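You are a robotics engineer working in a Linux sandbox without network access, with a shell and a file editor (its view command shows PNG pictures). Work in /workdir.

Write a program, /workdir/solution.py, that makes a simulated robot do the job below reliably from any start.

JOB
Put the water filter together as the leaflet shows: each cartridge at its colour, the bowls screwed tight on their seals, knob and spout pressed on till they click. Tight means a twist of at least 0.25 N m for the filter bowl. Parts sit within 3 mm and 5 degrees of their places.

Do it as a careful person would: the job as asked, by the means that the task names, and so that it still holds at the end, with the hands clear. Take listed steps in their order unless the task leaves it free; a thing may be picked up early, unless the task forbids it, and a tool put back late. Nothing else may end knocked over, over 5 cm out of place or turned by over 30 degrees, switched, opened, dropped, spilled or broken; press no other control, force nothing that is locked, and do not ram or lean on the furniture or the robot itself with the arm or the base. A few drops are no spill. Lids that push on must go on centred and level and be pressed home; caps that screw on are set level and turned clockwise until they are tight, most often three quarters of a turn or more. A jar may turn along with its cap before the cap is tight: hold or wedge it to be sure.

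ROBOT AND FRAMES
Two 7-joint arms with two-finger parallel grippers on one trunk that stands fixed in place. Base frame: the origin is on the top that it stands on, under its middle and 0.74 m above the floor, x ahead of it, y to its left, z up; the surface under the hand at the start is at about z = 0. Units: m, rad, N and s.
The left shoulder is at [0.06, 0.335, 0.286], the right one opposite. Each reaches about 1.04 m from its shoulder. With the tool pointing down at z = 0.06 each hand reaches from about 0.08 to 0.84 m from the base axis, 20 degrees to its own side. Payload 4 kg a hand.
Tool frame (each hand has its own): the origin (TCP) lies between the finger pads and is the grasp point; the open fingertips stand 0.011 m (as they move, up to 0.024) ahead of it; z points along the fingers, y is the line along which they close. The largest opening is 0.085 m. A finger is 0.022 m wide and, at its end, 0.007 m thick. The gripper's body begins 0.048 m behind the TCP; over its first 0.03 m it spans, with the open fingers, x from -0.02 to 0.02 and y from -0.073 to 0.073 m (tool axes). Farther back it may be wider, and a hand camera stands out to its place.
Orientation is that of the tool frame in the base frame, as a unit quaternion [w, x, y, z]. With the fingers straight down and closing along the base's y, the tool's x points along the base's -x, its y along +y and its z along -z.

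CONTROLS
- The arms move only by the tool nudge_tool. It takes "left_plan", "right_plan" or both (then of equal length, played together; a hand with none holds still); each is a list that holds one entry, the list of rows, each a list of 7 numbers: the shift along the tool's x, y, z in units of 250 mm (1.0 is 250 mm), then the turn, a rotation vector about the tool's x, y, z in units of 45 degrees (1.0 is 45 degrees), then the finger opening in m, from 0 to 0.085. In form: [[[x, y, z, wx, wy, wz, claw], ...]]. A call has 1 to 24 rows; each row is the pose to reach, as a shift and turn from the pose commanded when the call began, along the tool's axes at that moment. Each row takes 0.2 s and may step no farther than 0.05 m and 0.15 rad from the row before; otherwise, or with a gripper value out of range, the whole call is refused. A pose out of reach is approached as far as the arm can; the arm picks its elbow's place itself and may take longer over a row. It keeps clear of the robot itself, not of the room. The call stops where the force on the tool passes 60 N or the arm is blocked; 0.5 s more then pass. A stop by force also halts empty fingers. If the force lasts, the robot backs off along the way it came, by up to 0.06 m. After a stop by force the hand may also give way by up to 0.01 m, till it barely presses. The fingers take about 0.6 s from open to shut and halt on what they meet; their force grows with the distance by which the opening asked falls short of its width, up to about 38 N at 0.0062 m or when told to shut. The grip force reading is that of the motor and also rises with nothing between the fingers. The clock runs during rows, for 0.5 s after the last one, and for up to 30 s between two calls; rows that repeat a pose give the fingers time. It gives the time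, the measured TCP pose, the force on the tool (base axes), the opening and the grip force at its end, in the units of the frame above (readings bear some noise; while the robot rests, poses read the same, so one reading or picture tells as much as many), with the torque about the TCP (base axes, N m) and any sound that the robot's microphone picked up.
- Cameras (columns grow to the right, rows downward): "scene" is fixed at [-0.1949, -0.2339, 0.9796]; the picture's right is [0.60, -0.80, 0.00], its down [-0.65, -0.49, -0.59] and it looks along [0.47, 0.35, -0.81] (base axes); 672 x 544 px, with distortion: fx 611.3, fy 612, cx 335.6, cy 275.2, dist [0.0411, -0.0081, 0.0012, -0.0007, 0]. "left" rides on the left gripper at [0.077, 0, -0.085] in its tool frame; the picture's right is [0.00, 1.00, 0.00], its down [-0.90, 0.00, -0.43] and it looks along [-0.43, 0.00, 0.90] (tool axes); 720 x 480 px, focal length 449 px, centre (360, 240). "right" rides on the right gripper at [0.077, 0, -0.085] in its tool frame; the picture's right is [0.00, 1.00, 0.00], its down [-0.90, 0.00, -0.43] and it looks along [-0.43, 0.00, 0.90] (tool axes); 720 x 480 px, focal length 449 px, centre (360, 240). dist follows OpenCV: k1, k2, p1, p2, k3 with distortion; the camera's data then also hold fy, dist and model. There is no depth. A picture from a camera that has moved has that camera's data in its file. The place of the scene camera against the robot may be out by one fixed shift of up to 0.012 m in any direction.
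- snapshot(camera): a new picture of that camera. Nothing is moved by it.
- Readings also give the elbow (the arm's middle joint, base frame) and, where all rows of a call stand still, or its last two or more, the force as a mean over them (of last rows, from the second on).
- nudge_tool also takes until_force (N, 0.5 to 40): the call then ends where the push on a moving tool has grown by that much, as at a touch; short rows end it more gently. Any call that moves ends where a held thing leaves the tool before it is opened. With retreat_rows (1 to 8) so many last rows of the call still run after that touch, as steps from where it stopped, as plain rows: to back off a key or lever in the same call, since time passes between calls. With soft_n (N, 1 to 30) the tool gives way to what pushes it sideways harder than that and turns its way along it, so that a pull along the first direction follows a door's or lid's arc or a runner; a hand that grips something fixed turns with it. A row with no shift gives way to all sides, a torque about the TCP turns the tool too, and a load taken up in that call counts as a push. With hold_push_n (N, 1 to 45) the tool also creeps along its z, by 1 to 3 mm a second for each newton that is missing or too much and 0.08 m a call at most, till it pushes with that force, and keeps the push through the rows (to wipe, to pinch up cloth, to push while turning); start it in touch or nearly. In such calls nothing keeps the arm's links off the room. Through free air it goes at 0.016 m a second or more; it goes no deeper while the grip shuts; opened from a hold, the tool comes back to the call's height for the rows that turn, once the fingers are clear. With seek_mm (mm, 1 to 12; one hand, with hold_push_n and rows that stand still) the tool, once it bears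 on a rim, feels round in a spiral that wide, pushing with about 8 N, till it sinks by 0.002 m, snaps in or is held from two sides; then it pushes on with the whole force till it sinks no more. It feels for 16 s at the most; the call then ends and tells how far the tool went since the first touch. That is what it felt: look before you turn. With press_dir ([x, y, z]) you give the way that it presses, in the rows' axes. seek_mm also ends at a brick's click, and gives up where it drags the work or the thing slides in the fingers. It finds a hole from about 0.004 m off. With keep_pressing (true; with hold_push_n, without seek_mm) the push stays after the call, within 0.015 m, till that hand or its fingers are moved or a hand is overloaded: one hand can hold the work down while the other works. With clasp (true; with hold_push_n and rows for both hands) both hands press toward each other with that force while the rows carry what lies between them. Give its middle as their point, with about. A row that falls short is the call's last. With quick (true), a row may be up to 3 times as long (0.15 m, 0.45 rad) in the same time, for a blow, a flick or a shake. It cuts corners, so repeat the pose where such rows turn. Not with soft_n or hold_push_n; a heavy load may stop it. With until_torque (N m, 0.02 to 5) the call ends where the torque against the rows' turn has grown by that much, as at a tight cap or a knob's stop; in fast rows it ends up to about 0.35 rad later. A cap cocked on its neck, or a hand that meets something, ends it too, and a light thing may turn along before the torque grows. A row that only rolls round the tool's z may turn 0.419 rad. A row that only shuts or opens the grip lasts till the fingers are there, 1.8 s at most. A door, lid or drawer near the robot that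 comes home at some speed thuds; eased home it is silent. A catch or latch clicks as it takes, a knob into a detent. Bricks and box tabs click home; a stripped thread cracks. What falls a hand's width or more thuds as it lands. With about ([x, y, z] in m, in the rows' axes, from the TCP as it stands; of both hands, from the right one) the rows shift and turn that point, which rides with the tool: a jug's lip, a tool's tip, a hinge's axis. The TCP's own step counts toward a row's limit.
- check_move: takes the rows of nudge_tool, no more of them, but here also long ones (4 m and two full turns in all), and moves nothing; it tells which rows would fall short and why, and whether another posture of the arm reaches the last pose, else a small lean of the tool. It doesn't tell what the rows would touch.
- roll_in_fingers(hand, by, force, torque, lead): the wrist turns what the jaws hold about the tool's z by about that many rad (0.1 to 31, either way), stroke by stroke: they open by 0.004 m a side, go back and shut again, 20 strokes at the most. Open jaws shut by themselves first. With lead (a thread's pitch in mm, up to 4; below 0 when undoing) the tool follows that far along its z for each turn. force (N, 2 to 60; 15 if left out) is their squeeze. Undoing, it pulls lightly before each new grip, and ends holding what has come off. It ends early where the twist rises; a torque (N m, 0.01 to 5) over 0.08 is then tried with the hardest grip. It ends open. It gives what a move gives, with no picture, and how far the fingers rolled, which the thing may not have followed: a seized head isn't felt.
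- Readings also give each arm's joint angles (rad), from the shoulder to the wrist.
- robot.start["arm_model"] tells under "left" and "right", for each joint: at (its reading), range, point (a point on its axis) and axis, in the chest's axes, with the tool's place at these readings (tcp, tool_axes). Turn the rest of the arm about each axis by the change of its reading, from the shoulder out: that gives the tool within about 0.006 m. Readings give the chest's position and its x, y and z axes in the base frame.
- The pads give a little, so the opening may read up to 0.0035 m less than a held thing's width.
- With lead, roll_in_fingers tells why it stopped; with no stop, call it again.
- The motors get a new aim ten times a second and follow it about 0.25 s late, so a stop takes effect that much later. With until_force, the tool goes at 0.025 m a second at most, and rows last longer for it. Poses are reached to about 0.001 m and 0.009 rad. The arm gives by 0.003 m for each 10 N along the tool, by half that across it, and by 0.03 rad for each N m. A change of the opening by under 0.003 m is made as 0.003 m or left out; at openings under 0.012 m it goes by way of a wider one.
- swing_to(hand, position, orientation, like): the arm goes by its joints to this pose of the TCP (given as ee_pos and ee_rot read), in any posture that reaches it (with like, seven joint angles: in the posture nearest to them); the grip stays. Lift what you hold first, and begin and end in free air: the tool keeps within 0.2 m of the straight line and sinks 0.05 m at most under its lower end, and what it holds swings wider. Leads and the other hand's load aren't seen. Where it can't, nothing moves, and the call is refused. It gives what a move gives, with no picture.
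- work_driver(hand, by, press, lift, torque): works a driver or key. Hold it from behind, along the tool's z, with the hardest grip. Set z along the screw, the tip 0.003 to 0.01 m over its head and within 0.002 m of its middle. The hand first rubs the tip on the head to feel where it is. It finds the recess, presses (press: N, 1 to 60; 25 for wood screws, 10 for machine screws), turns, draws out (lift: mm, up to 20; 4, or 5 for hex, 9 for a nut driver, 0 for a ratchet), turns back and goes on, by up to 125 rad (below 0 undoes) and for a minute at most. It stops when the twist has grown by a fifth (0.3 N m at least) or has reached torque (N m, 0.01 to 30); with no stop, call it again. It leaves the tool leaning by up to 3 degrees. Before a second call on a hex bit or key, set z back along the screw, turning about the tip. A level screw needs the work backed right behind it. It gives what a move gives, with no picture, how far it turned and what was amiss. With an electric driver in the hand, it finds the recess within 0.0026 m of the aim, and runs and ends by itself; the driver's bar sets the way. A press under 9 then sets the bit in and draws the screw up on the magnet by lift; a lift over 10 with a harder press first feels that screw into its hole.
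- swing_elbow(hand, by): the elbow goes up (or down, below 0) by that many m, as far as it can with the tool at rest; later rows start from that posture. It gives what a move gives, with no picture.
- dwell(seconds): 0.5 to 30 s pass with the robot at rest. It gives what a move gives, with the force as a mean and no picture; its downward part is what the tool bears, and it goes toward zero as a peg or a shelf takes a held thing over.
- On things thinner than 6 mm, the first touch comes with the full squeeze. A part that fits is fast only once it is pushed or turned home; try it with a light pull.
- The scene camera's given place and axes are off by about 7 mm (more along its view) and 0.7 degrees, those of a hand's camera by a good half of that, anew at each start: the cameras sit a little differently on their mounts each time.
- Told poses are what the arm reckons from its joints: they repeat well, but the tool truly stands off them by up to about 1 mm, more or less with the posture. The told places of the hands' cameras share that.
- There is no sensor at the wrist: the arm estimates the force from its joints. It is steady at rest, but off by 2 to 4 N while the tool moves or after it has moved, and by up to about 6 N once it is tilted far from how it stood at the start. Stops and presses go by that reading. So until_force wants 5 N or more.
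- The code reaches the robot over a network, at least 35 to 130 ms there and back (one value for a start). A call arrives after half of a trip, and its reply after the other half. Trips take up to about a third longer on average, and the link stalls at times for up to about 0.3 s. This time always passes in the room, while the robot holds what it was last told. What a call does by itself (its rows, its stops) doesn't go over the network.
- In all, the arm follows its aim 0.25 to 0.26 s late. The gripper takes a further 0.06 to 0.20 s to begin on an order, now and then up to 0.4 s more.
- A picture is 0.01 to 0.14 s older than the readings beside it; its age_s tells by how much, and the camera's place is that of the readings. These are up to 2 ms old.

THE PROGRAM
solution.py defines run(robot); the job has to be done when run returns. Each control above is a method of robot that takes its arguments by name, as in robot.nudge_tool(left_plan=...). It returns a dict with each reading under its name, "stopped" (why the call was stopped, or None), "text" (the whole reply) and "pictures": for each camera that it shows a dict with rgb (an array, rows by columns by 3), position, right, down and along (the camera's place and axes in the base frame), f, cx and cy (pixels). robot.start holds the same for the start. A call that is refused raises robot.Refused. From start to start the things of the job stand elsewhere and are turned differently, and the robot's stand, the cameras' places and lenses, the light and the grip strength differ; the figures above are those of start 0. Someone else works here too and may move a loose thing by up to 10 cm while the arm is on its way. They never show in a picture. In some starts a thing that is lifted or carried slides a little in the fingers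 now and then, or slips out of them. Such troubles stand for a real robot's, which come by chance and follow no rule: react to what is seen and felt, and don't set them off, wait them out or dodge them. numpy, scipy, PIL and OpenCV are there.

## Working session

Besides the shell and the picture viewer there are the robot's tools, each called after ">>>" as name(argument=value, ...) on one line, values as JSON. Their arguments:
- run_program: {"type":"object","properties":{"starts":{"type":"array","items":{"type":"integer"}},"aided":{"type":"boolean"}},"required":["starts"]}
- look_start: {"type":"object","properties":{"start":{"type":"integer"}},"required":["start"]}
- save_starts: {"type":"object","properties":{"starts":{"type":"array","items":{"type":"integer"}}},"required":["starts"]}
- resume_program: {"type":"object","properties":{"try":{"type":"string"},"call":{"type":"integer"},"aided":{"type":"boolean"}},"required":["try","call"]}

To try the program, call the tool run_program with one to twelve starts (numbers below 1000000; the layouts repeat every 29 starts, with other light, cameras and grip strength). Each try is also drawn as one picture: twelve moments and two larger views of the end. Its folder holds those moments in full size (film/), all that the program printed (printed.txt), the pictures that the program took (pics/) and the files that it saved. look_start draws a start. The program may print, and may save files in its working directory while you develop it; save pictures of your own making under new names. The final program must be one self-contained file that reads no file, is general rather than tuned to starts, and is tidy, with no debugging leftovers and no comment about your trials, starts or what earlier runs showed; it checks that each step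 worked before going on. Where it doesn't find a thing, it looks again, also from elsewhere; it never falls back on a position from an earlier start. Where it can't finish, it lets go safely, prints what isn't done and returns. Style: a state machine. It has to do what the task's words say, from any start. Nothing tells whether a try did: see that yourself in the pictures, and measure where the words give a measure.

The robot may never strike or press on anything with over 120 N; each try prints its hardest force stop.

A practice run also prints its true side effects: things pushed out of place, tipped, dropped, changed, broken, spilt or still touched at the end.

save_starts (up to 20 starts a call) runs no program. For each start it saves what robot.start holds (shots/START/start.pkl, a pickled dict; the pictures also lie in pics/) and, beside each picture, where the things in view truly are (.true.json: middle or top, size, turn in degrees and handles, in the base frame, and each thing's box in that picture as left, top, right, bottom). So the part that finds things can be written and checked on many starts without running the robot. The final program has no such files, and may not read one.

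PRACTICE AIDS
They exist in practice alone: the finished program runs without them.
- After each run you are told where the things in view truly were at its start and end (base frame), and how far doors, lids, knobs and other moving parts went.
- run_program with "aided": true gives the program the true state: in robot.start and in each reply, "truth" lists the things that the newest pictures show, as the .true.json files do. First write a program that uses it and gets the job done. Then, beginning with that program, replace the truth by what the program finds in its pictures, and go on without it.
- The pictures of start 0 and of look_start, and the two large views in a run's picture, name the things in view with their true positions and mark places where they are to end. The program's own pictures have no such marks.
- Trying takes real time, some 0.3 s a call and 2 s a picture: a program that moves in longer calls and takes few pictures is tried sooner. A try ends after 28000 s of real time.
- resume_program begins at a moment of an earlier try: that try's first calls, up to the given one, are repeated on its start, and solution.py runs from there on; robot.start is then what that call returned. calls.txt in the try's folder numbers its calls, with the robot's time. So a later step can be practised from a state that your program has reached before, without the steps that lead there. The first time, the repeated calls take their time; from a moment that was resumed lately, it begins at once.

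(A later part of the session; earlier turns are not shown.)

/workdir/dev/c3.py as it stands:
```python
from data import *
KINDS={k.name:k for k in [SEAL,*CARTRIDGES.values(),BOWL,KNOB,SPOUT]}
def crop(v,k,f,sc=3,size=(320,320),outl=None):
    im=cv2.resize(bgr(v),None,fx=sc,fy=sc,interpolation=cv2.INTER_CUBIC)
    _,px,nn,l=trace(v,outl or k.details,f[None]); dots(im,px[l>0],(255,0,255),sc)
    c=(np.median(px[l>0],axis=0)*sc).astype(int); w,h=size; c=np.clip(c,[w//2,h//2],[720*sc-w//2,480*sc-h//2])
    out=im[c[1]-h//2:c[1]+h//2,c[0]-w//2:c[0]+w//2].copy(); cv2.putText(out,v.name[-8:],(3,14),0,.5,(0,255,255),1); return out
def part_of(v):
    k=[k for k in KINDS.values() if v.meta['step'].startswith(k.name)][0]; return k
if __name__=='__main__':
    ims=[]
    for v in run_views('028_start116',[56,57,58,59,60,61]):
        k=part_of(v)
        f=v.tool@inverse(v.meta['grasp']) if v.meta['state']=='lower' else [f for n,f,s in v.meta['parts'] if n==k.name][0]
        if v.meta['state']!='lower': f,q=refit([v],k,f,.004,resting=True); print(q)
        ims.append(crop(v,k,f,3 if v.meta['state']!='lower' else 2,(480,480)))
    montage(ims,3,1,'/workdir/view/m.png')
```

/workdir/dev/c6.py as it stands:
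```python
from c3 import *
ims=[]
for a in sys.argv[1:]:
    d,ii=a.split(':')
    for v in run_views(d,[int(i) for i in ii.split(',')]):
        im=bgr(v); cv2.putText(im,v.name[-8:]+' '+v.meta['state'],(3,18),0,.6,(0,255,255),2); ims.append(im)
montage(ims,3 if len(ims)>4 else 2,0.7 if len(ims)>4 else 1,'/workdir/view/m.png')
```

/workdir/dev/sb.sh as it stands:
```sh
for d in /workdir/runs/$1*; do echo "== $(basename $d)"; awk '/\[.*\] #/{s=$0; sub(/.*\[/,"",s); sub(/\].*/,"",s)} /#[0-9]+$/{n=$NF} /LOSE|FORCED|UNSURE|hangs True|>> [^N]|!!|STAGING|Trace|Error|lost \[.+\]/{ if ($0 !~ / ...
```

>>> run_program(starts=[421,423,425,427,429,431,433,435,437,439,441,443], aided=true)

```text
start 421: the program ran to its end; ended at 231 s after 132 calls; force stops 0; side effects: none; picture: runs/059_start421/film.png
truly, at the start (base frame, m): rubber seal middle [0.186, 0.337, 0.023], turned -75.0 degrees; white cartridge middle [0.406, 0.452, 0.052], turned 46.0 degrees; rubber seal middle [0.207, 0.26, 0.023], turned -75.0 degrees; green cartridge middle [0.533, 0.547, 0.052], turned -144.0 degrees; rubber seal middle [0.228, 0.182, 0.023], turned -75.0 degrees; black cartridge middle [0.212, 0.464, 0.052], turned 14.0 degrees; filter bowl middle [0.311, -0.138, 0.028], turned 150.0 degrees; filter bowl middle [0.605, -0.127, 0.028], turned -57.0 degrees; filter bowl middle [0.438, -0.266, 0.028], turned -39.0 degrees; tap knob middle [0.157, 0.034, 0.013], turned -166.0 degrees; leaflet middle [0.641, 0.221, 0.133], turned -85.0 degrees; parts board middle [0.215, 0.229, 0.016], turned -75.0 degrees
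truly, at the end (base frame, m): rubber seal middle [0.186, 0.337, 0.023], turned -75.0 degrees; white cartridge middle [0.406, 0.452, 0.052], turned 46.0 degrees; rubber seal middle [0.207, 0.26, 0.023], turned -75.0 degrees; green cartridge middle [0.533, 0.547, 0.052], turned -144.0 degrees; rubber seal middle [0.228, 0.183, 0.023], turned -75.0 degrees; black cartridge middle [0.212, 0.464, 0.052], turned 14.0 degrees; filter bowl middle [0.311, -0.138, 0.028], turned 150.0 degrees; filter bowl middle [0.605, -0.127, 0.028], turned -57.0 degrees; filter bowl middle [0.438, -0.266, 0.028], turned -39.0 degrees; spout middle [0.286, 0.061, 0.008], turned 112.0 degrees; tap knob middle [0.157, 0.034, 0.013], turned -166.0 degrees
Not done: spout.
setbacks 5

start 423: the program ran to its end; ended at 251 s after 156 calls; force stops 0; side effects: none; picture: runs/059_start423/film.png
truly, at the start (base frame, m): rubber seal middle [0.231, 0.233, 0.023], turned -89.0 degrees; white cartridge middle [0.284, 0.334, 0.052], turned 51.0 degrees; rubber seal middle [0.233, 0.153, 0.023], turned -89.0 degrees; green cartridge middle [0.423, 0.355, 0.052], turned 46.0 degrees; rubber seal middle [0.234, 0.073, 0.023], turned -89.0 degrees; black cartridge middle [0.13, 0.208, 0.052], turned -69.0 degrees; filter bowl middle [0.217, -0.292, 0.028], turned 117.0 degrees; filter bowl middle [0.51, -0.301, 0.028], turned 22.0 degrees; filter bowl middle [0.366, -0.388, 0.028], turned -6.0 degrees; spout middle [0.236, -0.031, 0.086], turned 1.0 degrees; tap knob middle [0.18, -0.083, 0.013], turned 156.0 degrees; leaflet middle [0.538, 0.022, 0.133], turned -98.0 degrees; parts board middle [0.233, 0.121, 0.016], turned -89.0 degrees
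truly, at the end (base frame, m): rubber seal middle [0.231, 0.233, 0.023], turned -89.0 degrees; white cartridge middle [0.284, 0.334, 0.052], turned 51.0 degrees; rubber seal middle [0.232, 0.153, 0.023], turned -89.0 degrees; green cartridge middle [0.423, 0.355, 0.052], turned 46.0 degrees; rubber seal middle [0.234, 0.073, 0.023], turned -89.0 degrees; black cartridge middle [0.13, 0.208, 0.052], turned -69.0 degrees; filter bowl middle [0.217, -0.292, 0.028], turned 117.0 degrees; filter bowl middle [0.51, -0.301, 0.028], turned 22.0 degrees; filter bowl middle [0.366, -0.388, 0.028], turned -6.0 degrees; spout middle [0.252, -0.122, 0.008], turned 92.0 degrees; tap knob middle [0.18, -0.083, 0.013], turned 156.0 degrees
Not done: spout.
setbacks 5

start 425: the program ran to its end; ended at 385 s after 226 calls; force stops 0; side effects: none; picture: runs/059_start425/film.png
truly, at the start (base frame, m): rubber seal middle [0.181, 0.126, 0.023], turned -92.0 degrees; white cartridge middle [0.293, 0.401, 0.052], turned 110.0 degrees; rubber seal middle [0.178, 0.046, 0.023], turned -92.0 degrees; green cartridge middle [0.184, 0.424, 0.052], turned -61.0 degrees; rubber seal middle [0.175, -0.033, 0.023], turned -92.0 degrees; black cartridge middle [0.03, 0.187, 0.052], turned 142.0 degrees; filter bowl middle [0.171, -0.262, 0.028], turned -88.0 degrees; filter bowl middle [0.366, -0.266, 0.028], turned 179.0 degrees; filter bowl middle [0.244, -0.391, 0.028], turned -87.0 degrees; spout middle [0.171, -0.138, 0.086], turned -2.0 degrees; leaflet middle [0.528, 0.04, 0.133], turned -84.0 degrees
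truly, at the end (base frame, m): rubber seal middle [0.181, 0.127, 0.023], turned -92.0 degrees; white cartridge middle [0.293, 0.401, 0.052], turned 110.0 degrees; rubber seal middle [0.178, 0.047, 0.023], turned -92.0 degrees; green cartridge middle [0.184, 0.424, 0.052], turned -61.0 degrees; rubber seal middle [0.174, -0.033, 0.023], turned -92.0 degrees; black cartridge middle [0.03, 0.187, 0.052], turned 142.0 degrees; filter bowl middle [0.171, -0.262, 0.028], turned -88.0 degrees; filter bowl middle [0.366, -0.266, 0.028], turned 179.0 degrees; filter bowl middle [0.244, -0.391, 0.028], turned -87.0 degrees; spout middle [0.237, -0.078, 0.038], turned -74.0 degrees; tap knob middle [0.065, -0.083, 0.013], turned 139.0 degrees
Not done: spout.
setbacks 5

start 427: the program ran to its end; ended at 239 s after 130 calls; force stops 0; side effects: none; picture: runs/059_start427/film.png
truly, at the start (base frame, m): rubber seal middle [0.218, 0.276, 0.023], turned -86.0 degrees; white cartridge middle [0.484, 0.329, 0.052], turned 94.0 degrees; rubber seal middle [0.224, 0.196, 0.023], turned -86.0 degrees; green cartridge middle [0.348, 0.44, 0.052], turned 0.0 degrees; rubber seal middle [0.229, 0.116, 0.023], turned -86.0 degrees; black cartridge middle [0.223, 0.401, 0.052], turned -150.0 degrees; filter bowl middle [0.119, -0.098, 0.028], turned 147.0 degrees; filter bowl middle [0.508, -0.167, 0.028], turned 55.0 degrees; filter bowl middle [0.36, -0.239, 0.028], turned -61.0 degrees; spout middle [0.237, 0.012, 0.086], turned 4.0 degrees; tap knob middle [0.303, -0.063, 0.013], turned -167.0 degrees; leaflet middle [0.629, 0.154, 0.133], turned -93.0 degrees; parts board middle [0.226, 0.164, 0.016], turned -86.0 degrees
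truly, at the end (base frame, m): rubber seal middle [0.217, 0.276, 0.023], turned -86.0 degrees; white cartridge middle [0.484, 0.329, 0.052], turned 94.0 degrees; rubber seal middle [0.223, 0.196, 0.023], turned -86.0 degrees; green cartridge middle [0.348, 0.44, 0.052], turned 0.0 degrees; rubber seal middle [0.229, 0.116, 0.023], turned -86.0 degrees; black cartridge middle [0.223, 0.401, 0.052], turned -150.0 degrees; filter bowl middle [0.119, -0.098, 0.028], turned 147.0 degrees; filter bowl middle [0.508, -0.167, 0.028], turned 55.0 degrees; filter bowl middle [0.36, -0.239, 0.028], turned -61.0 degrees; spout middle [0.359, -0.081, 0.019], turned 76.0 degrees; tap knob middle [0.312, -0.062, 0.013], turned -165.0 degrees
Not done: spout.
setbacks 5

start 429: the program ran to its end; ended at 391 s after 204 calls; force stops 0; side effects: none; picture: runs/059_start429/film.png
truly, at the start (base frame, m): rubber seal middle [0.145, 0.199, 0.023], turned -74.0 degrees; white cartridge middle [0.275, 0.333, 0.052], turned -109.0 degrees; rubber seal middle [0.167, 0.123, 0.023], turned -74.0 degrees; green cartridge middle [0.206, 0.374, 0.052], turned -95.0 degrees; rubber seal middle [0.19, 0.046, 0.023], turned -74.0 degrees; black cartridge middle [0.295, 0.243, 0.052], turned -132.0 degrees; filter bowl middle [0.208, -0.308, 0.028], turned -85.0 degrees; filter bowl middle [0.515, -0.187, 0.028], turned 124.0 degrees; filter bowl middle [0.45, -0.328, 0.028], turned 161.0 degrees; spout middle [0.219, -0.054, 0.086], turned 16.0 degrees; tap knob middle [0.245, -0.158, 0.013], turned 142.0 degrees; leaflet middle [0.583, 0.112, 0.133], turned -97.0 degrees; parts board middle [0.176, 0.092, 0.016], turned -74.0 degrees
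truly, at the end (base frame, m): rubber seal middle [0.146, 0.199, 0.023], turned -74.0 degrees; white cartridge middle [0.275, 0.333, 0.052], turned -109.0 degrees; rubber seal middle [0.168, 0.122, 0.023], turned -74.0 degrees; green cartridge middle [0.206, 0.374, 0.052], turned -95.0 degrees; rubber seal middle [0.19, 0.045, 0.023], turned -74.0 degrees; black cartridge middle [0.295, 0.243, 0.052], turned -132.0 degrees; filter bowl middle [0.208, -0.308, 0.028], turned -85.0 degrees; filter bowl middle [0.515, -0.187, 0.028], turned 124.0 degrees; filter bowl middle [0.45, -0.328, 0.028], turned 161.0 degrees; spout middle [0.264, -0.092, 0.015], turned 30.0 degrees; tap knob middle [0.245, -0.158, 0.013], turned 142.0 degrees
Not done: spout, finding the spout.
setbacks 1

start 431: the program ran to its end; ended at 325 s after 192 calls; force stops 0; side effects: none; picture: runs/059_start431/film.png
truly, at the start (base frame, m): rubber seal middle [0.253, 0.291, 0.023], turned -86.0 degrees; white cartridge middle [0.493, 0.416, 0.052], turned -68.0 degrees; rubber seal middle [0.259, 0.211, 0.023], turned -86.0 degrees; green cartridge middle [0.388, 0.443, 0.052], turned -75.0 degrees; rubber seal middle [0.265, 0.132, 0.023], turned -86.0 degrees; black cartridge middle [0.376, 0.353, 0.052], turned 91.0 degrees; filter bowl middle [0.269, -0.225, 0.028], turned -96.0 degrees; filter bowl middle [0.435, -0.163, 0.028], turned -103.0 degrees; filter bowl middle [0.385, -0.321, 0.028], turned -172.0 degrees; spout middle [0.272, 0.027, 0.086], turned 4.0 degrees; tap knob middle [0.319, -0.155, 0.013], turned 55.0 degrees; leaflet middle [0.639, 0.115, 0.133], turned -89.0 degrees; parts board middle [0.261, 0.179, 0.016], turned -86.0 degrees
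truly, at the end (base frame, m): rubber seal middle [0.252, 0.292, 0.023], turned -86.0 degrees; white cartridge middle [0.493, 0.416, 0.052], turned -68.0 degrees; rubber seal middle [0.258, 0.212, 0.023], turned -86.0 degrees; green cartridge middle [0.388, 0.443, 0.052], turned -75.0 degrees; rubber seal middle [0.264, 0.133, 0.023], turned -86.0 degrees; black cartridge middle [0.376, 0.353, 0.052], turned 91.0 degrees; filter bowl middle [0.269, -0.225, 0.028], turned -96.0 degrees; filter bowl middle [0.435, -0.163, 0.028], turned -103.0 degrees; filter bowl middle [0.385, -0.321, 0.028], turned -172.0 degrees; spout middle [0.317, 0.049, 0.034], turned 8.0 degrees; tap knob middle [0.319, -0.155, 0.013], turned 55.0 degrees
Not done: spout, finding the spout.
setbacks 1

start 433: the program ran to its end; ended at 239 s after 144 calls; force stops 0; side effects: none; picture: runs/059_start433/film.png
truly, at the start (base frame, m): rubber seal middle [0.265, 0.232, 0.023], turned -106.0 degrees; white cartridge middle [0.479, 0.305, 0.052], turned -46.0 degrees; rubber seal middle [0.242, 0.155, 0.023], turned -106.0 degrees; green cartridge middle [0.482, 0.405, 0.052], turned 15.0 degrees; rubber seal middle [0.22, 0.079, 0.023], turned -106.0 degrees; black cartridge middle [0.306, 0.327, 0.052], turned -35.0 degrees; filter bowl middle [0.311, -0.169, 0.054], turned -116.0 degrees; filter bowl middle [0.537, -0.18, 0.028], turned 126.0 degrees; filter bowl middle [0.367, -0.314, 0.028], turned 167.0 degrees; spout middle [0.191, -0.022, 0.086], turned -16.0 degrees; tap knob middle [0.208, -0.111, 0.013], turned 39.0 degrees; leaflet middle [0.633, 0.153, 0.133], turned -91.0 degrees; parts board middle [0.233, 0.125, 0.016], turned -106.0 degrees
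truly, at the end (base frame, m): rubber seal middle [0.265, 0.232, 0.023], turned -106.0 degrees; white cartridge middle [0.479, 0.305, 0.052], turned -46.0 degrees; rubber seal middle [0.242, 0.155, 0.023], turned -106.0 degrees; green cartridge middle [0.482, 0.405, 0.052], turned 15.0 degrees; rubber seal middle [0.22, 0.079, 0.023], turned -106.0 degrees; black cartridge middle [0.306, 0.327, 0.052], turned -35.0 degrees; filter bowl middle [0.311, -0.169, 0.054], turned -116.0 degrees; filter bowl middle [0.537, -0.18, 0.028], turned 126.0 degrees; filter bowl middle [0.367, -0.314, 0.028], turned 167.0 degrees; spout middle [0.152, -0.043, 0.008], turned -115.0 degrees; tap knob middle [0.208, -0.111, 0.013], turned 39.0 degrees
Not done: spout.
setbacks 5

start 435: the program ran to its end; ended at 316 s after 164 calls; force stops 0; side effects: none; picture: runs/059_start435/film.png
truly, at the start (base frame, m): rubber seal middle [0.244, 0.319, 0.023], turned -87.0 degrees; white cartridge middle [0.453, 0.507, 0.052], turned -85.0 degrees; rubber seal middle [0.248, 0.239, 0.023], turned -87.0 degrees; green cartridge middle [0.326, 0.573, 0.052], turned 80.0 degrees; rubber seal middle [0.252, 0.16, 0.023], turned -87.0 degrees; black cartridge middle [0.177, 0.42, 0.052], turned -42.0 degrees; filter bowl middle [0.193, -0.097, 0.028], turned -83.0 degrees; filter bowl middle [0.413, -0.061, 0.028], turned 94.0 degrees; filter bowl middle [0.447, -0.258, 0.028], turned 146.0 degrees; spout middle [0.257, 0.055, 0.086], turned 3.0 degrees; tap knob middle [0.12, 0.05, 0.013], turned 103.0 degrees; leaflet middle [0.627, 0.27, 0.133], turned -97.0 degrees; parts board middle [0.249, 0.208, 0.016], turned -87.0 degrees
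truly, at the end (base frame, m): rubber seal middle [0.244, 0.319, 0.023], turned -87.0 degrees; white cartridge middle [0.453, 0.507, 0.052], turned -85.0 degrees; rubber seal middle [0.247, 0.24, 0.023], turned -87.0 degrees; green cartridge middle [0.326, 0.573, 0.052], turned 80.0 degrees; rubber seal middle [0.251, 0.16, 0.023], turned -87.0 degrees; black cartridge middle [0.177, 0.42, 0.052], turned -42.0 degrees; filter bowl middle [0.193, -0.102, 0.028], turned -85.0 degrees; filter bowl middle [0.413, -0.061, 0.028], turned 94.0 degrees; filter bowl middle [0.447, -0.258, 0.028], turned 146.0 degrees; spout middle [0.385, 0.065, 0.111], turned -90.0 degrees; tap knob middle [0.12, 0.05, 0.013], turned 103.0 degrees
The water filter is put together.
setbacks 1

start 437: the program ran to its end; ended at 347 s after 189 calls; force stops 0; side effects: none; picture: runs/059_start437/film.png
truly, at the start (base frame, m): rubber seal middle [0.237, 0.281, 0.023], turned -99.0 degrees; white cartridge middle [0.369, 0.466, 0.052], turned -106.0 degrees; rubber seal middle [0.224, 0.202, 0.023], turned -99.0 degrees; green cartridge middle [0.449, 0.367, 0.052], turned -94.0 degrees; rubber seal middle [0.212, 0.123, 0.023], turned -99.0 degrees; black cartridge middle [0.283, 0.43, 0.052], turned -21.0 degrees; filter bowl middle [0.271, -0.188, 0.028], turned -39.0 degrees; filter bowl middle [0.538, -0.117, 0.028], turned 99.0 degrees; filter bowl middle [0.438, -0.242, 0.028], turned -37.0 degrees; spout middle [0.196, 0.02, 0.086], turned -9.0 degrees; tap knob middle [0.205, -0.09, 0.013], turned -5.0 degrees; leaflet middle [0.648, 0.191, 0.133], turned -83.0 degrees; parts board middle [0.219, 0.17, 0.016], turned -99.0 degrees
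truly, at the end (base frame, m): rubber seal middle [0.237, 0.281, 0.023], turned -99.0 degrees; white cartridge middle [0.369, 0.466, 0.052], turned -106.0 degrees; rubber seal middle [0.224, 0.202, 0.023], turned -99.0 degrees; green cartridge middle [0.449, 0.367, 0.052], turned -94.0 degrees; rubber seal middle [0.212, 0.123, 0.023], turned -99.0 degrees; black cartridge middle [0.283, 0.43, 0.052], turned -21.0 degrees; filter bowl middle [0.271, -0.188, 0.028], turned -39.0 degrees; filter bowl middle [0.538, -0.117, 0.028], turned 99.0 degrees; filter bowl middle [0.438, -0.242, 0.028], turned -37.0 degrees; spout middle [0.385, 0.015, 0.111], turned -90.0 degrees; tap knob middle [0.153, -0.144, 0.013], turned 33.0 degrees
The water filter is put together.
setbacks 2

start 439: the program ran to its end; ended at 371 s after 217 calls; force stops 0; side effects: none; picture: runs/059_start439/film.png
truly, at the start (base frame, m): rubber seal middle [0.255, 0.221, 0.023], turned -87.0 degrees; white cartridge middle [0.52, 0.372, 0.052], turned 16.0 degrees; rubber seal middle [0.26, 0.141, 0.023], turned -87.0 degrees; green cartridge middle [0.303, 0.307, 0.052], turned 174.0 degrees; rubber seal middle [0.264, 0.061, 0.023], turned -87.0 degrees; black cartridge middle [0.26, 0.366, 0.052], turned 123.0 degrees; filter bowl middle [0.12, -0.209, 0.028], turned 136.0 degrees; filter bowl middle [0.407, -0.248, 0.028], turned -108.0 degrees; filter bowl middle [0.461, -0.369, 0.028], turned 42.0 degrees; spout middle [0.27, -0.043, 0.086], turned 3.0 degrees; tap knob middle [0.307, -0.206, 0.013], turned 106.0 degrees; leaflet middle [0.603, 0.069, 0.133], turned -97.0 degrees; parts board middle [0.262, 0.109, 0.016], turned -87.0 degrees
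truly, at the end (base frame, m): rubber seal middle [0.255, 0.22, 0.023], turned -87.0 degrees; white cartridge middle [0.52, 0.372, 0.052], turned 16.0 degrees; rubber seal middle [0.26, 0.14, 0.023], turned -87.0 degrees; green cartridge middle [0.303, 0.307, 0.052], turned 174.0 degrees; rubber seal middle [0.264, 0.061, 0.023], turned -87.0 degrees; black cartridge middle [0.26, 0.366, 0.052], turned 123.0 degrees; filter bowl middle [0.12, -0.209, 0.028], turned 136.0 degrees; filter bowl middle [0.407, -0.248, 0.028], turned -108.0 degrees; filter bowl middle [0.461, -0.369, 0.028], turned 42.0 degrees; spout middle [0.329, -0.069, 0.028], turned -148.0 degrees; tap knob middle [0.307, -0.206, 0.013], turned 106.0 degrees
Not done: spout, finding the spout.
setbacks 2

start 441: the program ran to its end; ended at 299 s after 161 calls; force stops 0; side effects: none; picture: runs/059_start441/film.png
truly, at the start (base frame, m): rubber seal middle [0.19, 0.288, 0.023], turned -85.0 degrees; white cartridge middle [0.322, 0.459, 0.052], turned 26.0 degrees; rubber seal middle [0.197, 0.208, 0.023], turned -85.0 degrees; green cartridge middle [0.392, 0.544, 0.052], turned -153.0 degrees; rubber seal middle [0.205, 0.128, 0.023], turned -85.0 degrees; black cartridge middle [0.241, 0.379, 0.052], turned 33.0 degrees; filter bowl middle [0.07, -0.171, 0.028], turned 171.0 degrees; filter bowl middle [0.437, -0.146, 0.028], turned 107.0 degrees; filter bowl middle [0.498, -0.262, 0.028], turned -174.0 degrees; spout middle [0.215, 0.024, 0.086], turned 5.0 degrees; tap knob middle [0.099, 0.01, 0.013], turned 119.0 degrees; leaflet middle [0.568, 0.175, 0.133], turned -78.0 degrees
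truly, at the end (base frame, m): rubber seal middle [0.19, 0.288, 0.023], turned -85.0 degrees; white cartridge middle [0.322, 0.459, 0.052], turned 26.0 degrees; rubber seal middle [0.197, 0.209, 0.023], turned -85.0 degrees; green cartridge middle [0.392, 0.544, 0.052], turned -153.0 degrees; rubber seal middle [0.204, 0.129, 0.023], turned -85.0 degrees; black cartridge middle [0.241, 0.379, 0.052], turned 33.0 degrees; filter bowl middle [0.07, -0.171, 0.028], turned 171.0 degrees; filter bowl middle [0.437, -0.146, 0.028], turned 107.0 degrees; filter bowl middle [0.498, -0.262, 0.028], turned -174.0 degrees; spout middle [0.25, -0.044, 0.008], turned 107.0 degrees; tap knob middle [0.099, 0.01, 0.013], turned 119.0 degrees
Not done: spout.
setbacks 5

start 443: the program ran to its end; ended at 384 s after 212 calls; force stops 0; side effects: none; picture: runs/059_start443/film.png
truly, at the start (base frame, m): rubber seal middle [0.214, 0.263, 0.023], turned -85.0 degrees; white cartridge middle [0.383, 0.316, 0.052], turned -134.0 degrees; rubber seal middle [0.221, 0.184, 0.023], turned -85.0 degrees; green cartridge middle [0.409, 0.404, 0.052], turned 55.0 degrees; rubber seal middle [0.228, 0.104, 0.023], turned -85.0 degrees; black cartridge middle [0.31, 0.386, 0.052], turned 16.0 degrees; filter bowl middle [0.467, -0.219, 0.028], turned -97.0 degrees; filter bowl middle [0.364, -0.365, 0.028], turned -116.0 degrees; spout middle [0.238, 0.0, 0.086], turned 5.0 degrees; tap knob middle [0.287, -0.044, 0.013], turned -3.0 degrees; leaflet middle [0.598, 0.139, 0.133], turned -78.0 degrees; parts board middle [0.224, 0.152, 0.016], turned -85.0 degrees
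truly, at the end (base frame, m): rubber seal middle [0.214, 0.264, 0.023], turned -85.0 degrees; white cartridge middle [0.383, 0.316, 0.052], turned -134.0 degrees; rubber seal middle [0.222, 0.184, 0.023], turned -85.0 degrees; green cartridge middle [0.409, 0.404, 0.052], turned 55.0 degrees; rubber seal middle [0.229, 0.105, 0.023], turned -85.0 degrees; black cartridge middle [0.31, 0.386, 0.052], turned 16.0 degrees; filter bowl middle [0.266, -0.226, 0.028], turned -54.0 degrees; filter bowl middle [0.467, -0.219, 0.028], turned -97.0 degrees; filter bowl middle [0.364, -0.365, 0.028], turned -116.0 degrees; spout middle [0.352, -0.033, 0.102], turned -88.0 degrees; tap knob middle [0.287, -0.044, 0.013], turned -3.0 degrees
Not done: spout, finding the spout.
setbacks 2
```

```bash
cd /workdir; sh dev/sb.sh 059 | cut -c1-170 | awk '/^==/{n=0} {if(n++<16) print}'
```

```text
== 059_start421
  50.5    lost ['bowl']  { #3}
 179.8    FORCED SLIP at [248.0, 101.0, 188.0]  {spout #19}
 179.8 >> Setback in bring: forced.  {spout #19}
 179.8    LOSE spout err [1.3, -8.4, -34.0] tilt 2/6 yawerr -2  {spout #19}
 192.1 >> Setback in plan: no hand can bring the spout to its place.  {spout #25}
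 201.2 >> Setback in plan: no hand can bring the spout to its place.  {spout #27}
 210.0 >> Setback in plan: no hand can bring the spout to its place.  {spout #29}
 216.7 >> Setback in plan: no hand can bring the spout to its place.  {spout #31}
== 059_start423
  56.5    lost ['black cartridge', 'bowl']  { #3}
 102.6    LOSE bowl err [-2.7, 0.6, -10.2] tilt 86/90 yawerr -179  { #7}
 196.1    FORCED SLIP at [296.0, -40.0, 199.0]  {spout #25}
 196.1 >> Setback in bring: forced.  {spout #25}
 196.1    LOSE spout err [0.7, -10.7, -34.0] tilt 2/7 yawerr -1  {spout #25}
 214.0 >> Setback in plan: no hand can bring the spout to its place.  {spout #29}
 222.3 >> Setback in plan: no hand can bring the spout to its place.  {spout #31}
 228.9 >> Setback in plan: no hand can bring the spout to its place.  {spout #33}
 238.1 >> Setback in plan: no hand can bring the spout to its place.  {spout #35}
== 059_start425
  54.7    lost ['black cartridge']  { #3}
 179.0    FORCED SLIP at [304.0, -84.0, 209.0]  {spout #21}
 179.0 >> Setback in lower: forced.  {spout #21}
 179.0    LOSE spout err [-0.7, -11.2, -34.0] tilt 2/6 yawerr -0  {spout #21}
 232.3    LOSE spout err [48.6, -17.3, 72.4] tilt 0/95 yawerr 9  {spout #27}
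 232.3 >> Setback in examine: the pictures of the spout don't agree.  {spout #27}
 262.3    LOSE spout err [48.0, -22.0, 72.4] tilt 0/95 yawerr 15  {spout #34}
 262.3 >> Setback in examine: the pictures of the spout don't agree.  {spout #34}
 320.3    LOSE spout err [-78.8, 4.3, 49.8] tilt 2/95 yawerr -79  {spout #47}
 320.3 >> Setback in examine: the pictures of the spout don't agree.  {spout #47}
 364.1    LOSE spout err [4.1, -7.5, -31.2] tilt 93/95 yawerr -103  {spout #54}
 364.1 >> Setback in examine: the pictures of the spout don't agree.  {spout #54}
== 059_start427
 153.8    FORCED SLIP at [394.0, -35.0, 209.0]  {spout #19}
 153.8 >> Setback in bring: forced.  {spout #19}
 153.8    LOSE spout err [-1.1, -8.9, -22.0] tilt 2/5 yawerr -1  {spout #19}
 189.7 >> Setback in plan: no hand can bring the spout to its place.  {spout #25}
 196.7 >> Setback in plan: no hand can bring the spout to its place.  {spout #27}
 221.8 >> Setback in plan: no hand can bring the spout to its place.  {spout #30}
 228.9 >> Setback in plan: no hand can bring the spout to its place.  {spout #32}
== 059_start429
 185.5    FORCED SLIP at [229.0, -40.0, 192.0]  {spout #19}
 185.5 >> Setback in bring: forced.  {spout #19}
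 185.5    LOSE spout err [4.0, -10.6, -34.0] tilt 2/6 yawerr 1  {spout #19}
 382.2    lost ['spout']  {spout #19}
== 059_start431
  55.6    lost ['seal', 'green cartridge', 'bowl', 'bowl']  { #3}
 107.6    LOSE white cartridge err [-9.3, -6.7, 0.0] tilt 0/0  { #7}
 199.6    FORCED SLIP at [406.0, -36.0, 208.0]  {spout #25}
 199.6 >> Setback in lower: forced.  {spout #25}
 199.6    LOSE spout err [2.9, -13.0, -33.0] tilt 2/6 yawerr 1  {spout #25}
 315.9    lost ['spout']  {spout #25}
== 059_start433
  54.9    lost ['bowl']  { #3}
 172.2    FORCED SLIP at [195.0, -4.0, 189.0]  {spout #19}
 172.2 >> Setback in bring: forced.  {spout #19}
 172.2    LOSE spout err [-3.6, -10.9, -34.0] tilt 2/6 yawerr 0  {spout #19}
 195.0 >> Setback in plan: no hand can bring the spout to its place.  {spout #27}
 201.9 >> Setback in plan: no hand can bring the spout to its place.  {spout #29}
 221.3 >> Setback in plan: no hand can bring the spout to its place.  {spout #31}
 229.2 >> Setback in plan: no hand can bring the spout to its place.  {spout #33}
== 059_start435
 157.2    FORCED SLIP at [325.0, 62.0, 219.0]  {spout #19}
 157.2 >> Setback in bring: forced.  {spout #19}
 157.2    LOSE spout err [1.2, -7.8, -26.0] tilt 2/4 yawerr 1  {spout #19}
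== 059_start437
  49.1    lost ['bowl']  { #3}
 168.9 >> Setback in bring: the part slipped out of the left hand.  {spout #21}
 168.9    LOSE spout err [-0.8, -11.7, -34.0] tilt 2/7 yawerr 1  {spout #21}
 176.5    LOSE knob err [51.6, 55.2, -0.5] tilt 0/0  {spout #21}
 205.0    FORCED SLIP at [397.0, 6.0, 125.0]  {spout #26}
 205.0 >> Setback in lower: forced.  {spout #26}
 205.0    LOSE spout err [0.8, 0.2, -1.2] tilt 93/93 yawerr 179  {spout #26}
== 059_start439
 170.1    FORCED SLIP at [398.0, -82.0, 208.0]  {spout #19}
 170.1 >> Setback in bring: forced.  {spout #19}
 170.1    LOSE spout err [-0.4, -11.0, -34.0] tilt 2/7 yawerr -0  {spout #19}
 287.8    LOSE spout err [372.6, 295.9, -21.2] tilt 93/106 yawerr -148  {spout #37}
 364.5    LOSE spout err [111.2, 8.0, 83.1] tilt 0/106 yawerr -90  {spout #51}
 364.5 >> Setback in examine: the pictures of the spout don't agree.  {spout #51}
 366.5    lost ['spout']  {spout #55}
== 059_start441
  49.9    lost ['black cartridge']  { #2}
 184.6    FORCED SLIP at [253.0, 29.0, 194.0]  {spout #20}
 184.6 >> Setback in bring: forced.  {spout #20}
 184.6    LOSE spout err [2.8, -12.2, -33.0] tilt 2/7 yawerr 2  {spout #20}
 210.5 >> Setback in plan: no hand can bring the spout to its place.  {spout #26}
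 219.3 >> Setback in plan: no hand can bring the spout to its place.  {spout #28}
 245.4 >> Setback in plan: no hand can bring the spout to its place.  {spout #30}
 277.6    LOSE spout err [22.7, -0.7, -1.2] tilt 93/93 yawerr 146  {spout #30}
 277.6 >> Setback in examine: the pictures of the spout don't agree.  {spout #30}
== 059_start443
 176.8    FORCED SLIP at [403.0, -36.0, 208.0]  {spout #19}
 176.8 >> Setback in lower: forced.  {spout #19}
 176.8    LOSE spout err [-0.8, -10.5, -34.0] tilt 2/6 yawerr -0  {spout #19}
 355.3    LOSE spout err [-95.7, 61.1, -15.0] tilt 2/31 yawerr -177  {spout #44}
 355.3 >> Setback in examine: the pictures of the spout don't agree.  {spout #44}
 375.3    lost ['spout']  {spout #48}
```

```bash
cd /workdir && ls runs | tail -3 && grep -A14 "FORCED" runs/059_start435/log.txt | cut -c1-150 | head -8; sed -n '/FORCED/,$p' runs/059_start435/log.txt | cut -c1-150 | sed -n 8,60p
```

```text
059_start439
059_start441
059_start443
 157.2    FORCED SLIP at [325.0, 62.0, 219.0]
 157.2 >> Setback in bring: forced.
 157.2    LOSE spout err [1.2, -7.8, -26.0] tilt 2/4 yawerr 1
 157.2 recover  #19
 158.1 search  #19
 165.2    lost []
 165.2 examine [spout] #21
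 173.5    measure 2 0.65 
 173.5    measure 2 0.65 
 173.5    err [-0.6, -0.1, -1.2] tilt 93/93 yawerr 180
 173.5 plan  #23
 173.5    left hold [-0.0, -18.0, 51.0] tilt -0 on head cpu 0.3
 173.5 pick  #23
 177.7    offset [0.1, 0.4, -0.0] err [-0.5, 0.2, -1.2] tilt 93/93 yawerr 180
 183.6    feel short 0.5 z 25.6
 186.0    width 0.0173 45.6
 186.0 bring  #24
 192.4 lower  #24
 198.3    hand ['r'] expected err [-0.4, -0.3, -0.4] tilt 0/0 yawerr -0 fitted err [-0.4, -0.3, -0.4] tilt 0/0 yawerr -0
 203.1    feel short 26.2 z 102.2
 221.2   push 10 z 85.7 [0.4, -4.5, 8.8]  
 224.0 examine [spout] #26
 238.1    measure 2 0.86 
 238.1    err [0.3, 2.3, 1.1] tilt 0/2 yawerr -1
 238.1 plan  #28
 238.1    right hold [8.0, 0.0, 128.0] tilt -0 on head cpu 0.2
 238.1 pick  #28
 241.6    swing 
 244.1    swing 
 246.9    swing 
 249.6    swing 
 253.0    swing 
 254.3    offset [-2.5, -1.6, 0.0] err [-2.2, 0.7, 1.1] tilt 0/2 yawerr -1
 261.9    feel short 0.4 z 164.5
 264.5    width 0.0079 46.1
 264.5 bring  #29
 268.9 lower  #29
 274.1    swing 
 278.3    swing 
 281.6    swing 
 283.6    hand ['l'] expected err [2.5, 1.0, 1.4] tilt 0/2 yawerr -2 fitted err [-0.5, 0.6, 3.1] tilt 1/2 yawerr -2
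 287.6    feel short 13.8 z 164.5
 289.2   push 12 z 164.1 [-2.3, -2.0, 12.2]  
 290.8   push 18 z 163.0 [-0.9, -1.7, 17.4] snap 
 293.5 check  #31
 299.1    swing 
 302.0    swing 
 304.9    swing 
 305.9    sits share 0.92 moved 0.8 0.9 home err [-0.5, -0.1, -0.2] tilt 0/0 yawerr -0
 305.9 finish  #32
 309.5    swing 
 312.8    swing 
 316.1    swing 
 316.1 >> The water filter is put together.
```

```bash
cd /workdir/dev && python c6.py 059_start421:24 059_start423:28 059_start433:26 059_start441:25 059_start427:24 059_start425:26 059_start429:20 059_start431:26 059_start443:20
```

```text
(no output)
```

View /workdir/view/m.png

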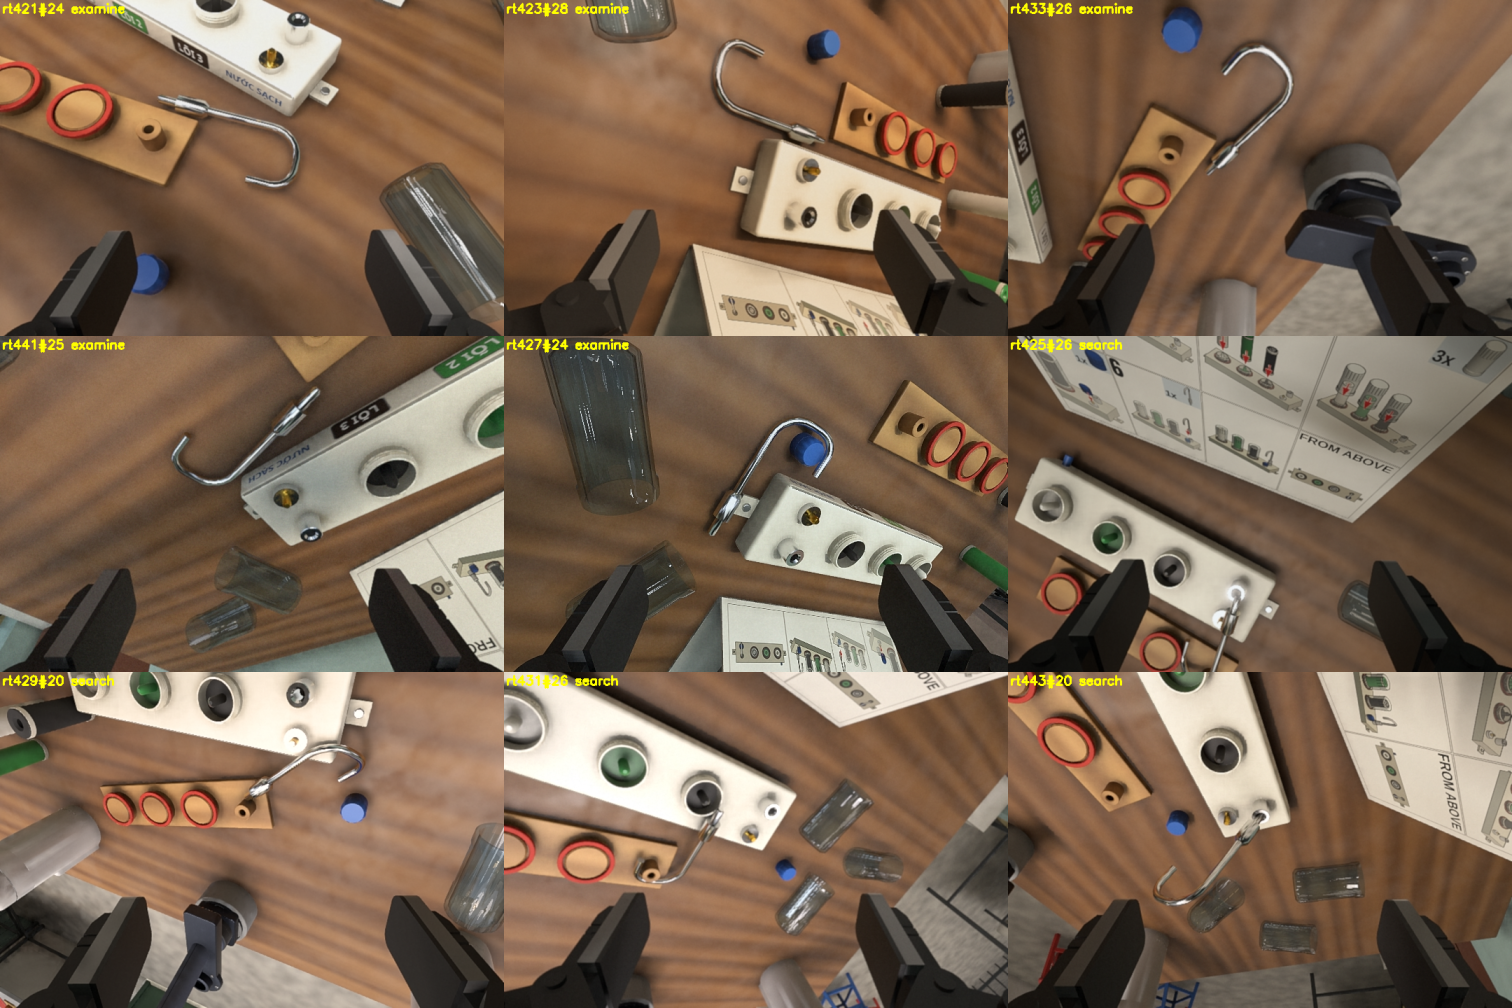

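```bash
cd /workdir; ls; ls dev src; wc -l src/*; cat dev/build.sh
```

```text
dev
pics
runs
shots
solution.py
src
start0
view
dev:
base.py
build.sh
c1.py
c10.py
c11.py
c2.py
c3.py
c4.py
c5.py
c6.py
c7.py
c8.py
c9.py
col.py
d1.py
data.py
e1.py
e2.py
e3.py
e4.py
e5.py
e_a.py
ed.py
fake.py
final_057.py
geo0.py
heads.pkl
hooks.py
k0.pkl
kin.py
lastpics.py
ld.py
m1.py
mem.py
montage.py
o_cap.py
o_d1.py
o_drop.py
o_ks.py
o_mix.py
o_noseal.py
o_s.py
p1.py
q1.py
q10.py
q11.py
q12.py
q13.py
q2.py
q3.py
q5.py
q6.py
q7.py
q8.py
q9.py
r1.py
r2.py
r3.py
r4.py
r5.py
s1.py
s2.py
s3.py
s4.py
s5.py
sb.sh
shape.py
sim.py
t1.py
t2.py
t3.py
t4.py
t5.py
t6.py
v1.py
v2.py
v3.py
v4.py
w1.py
w10.py
w2.py
w3.py
w4.py
w5.py
w6.py
w7.py
w8.py
w9.py
x1.py
x2.py
x_common.py
x_knob_ok.py
x_mast.py
x_rel.py
x_run.py
x_seal_ok.py
x_swing.py
xb.sh

src:
00_head.py
10_geometry.py
20_arm.py
30_views.py
32_outlines.py
40_things.py
45_finding.py
50_scene.py
55_plans.py
60_job.py
    12 src/00_head.py
   175 src/10_geometry.py
   400 src/20_arm.py
    92 src/30_views.py
   212 src/32_outlines.py
   143 src/40_things.py
   268 src/45_finding.py
   186 src/50_scene.py
   160 src/55_plans.py
   617 src/60_job.py
  2265 total
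cd /workdir; if [ "$1" = final ]; then cat src/[0-9]*.py > solution.py; else cat src/[0-9]*.py dev/hooks.py $1 > solution.py; fi; python -c "import ast;ast.parse(open('solution.py').read())"; python -m pyflakes solution.py 2>/dev/null | head
```

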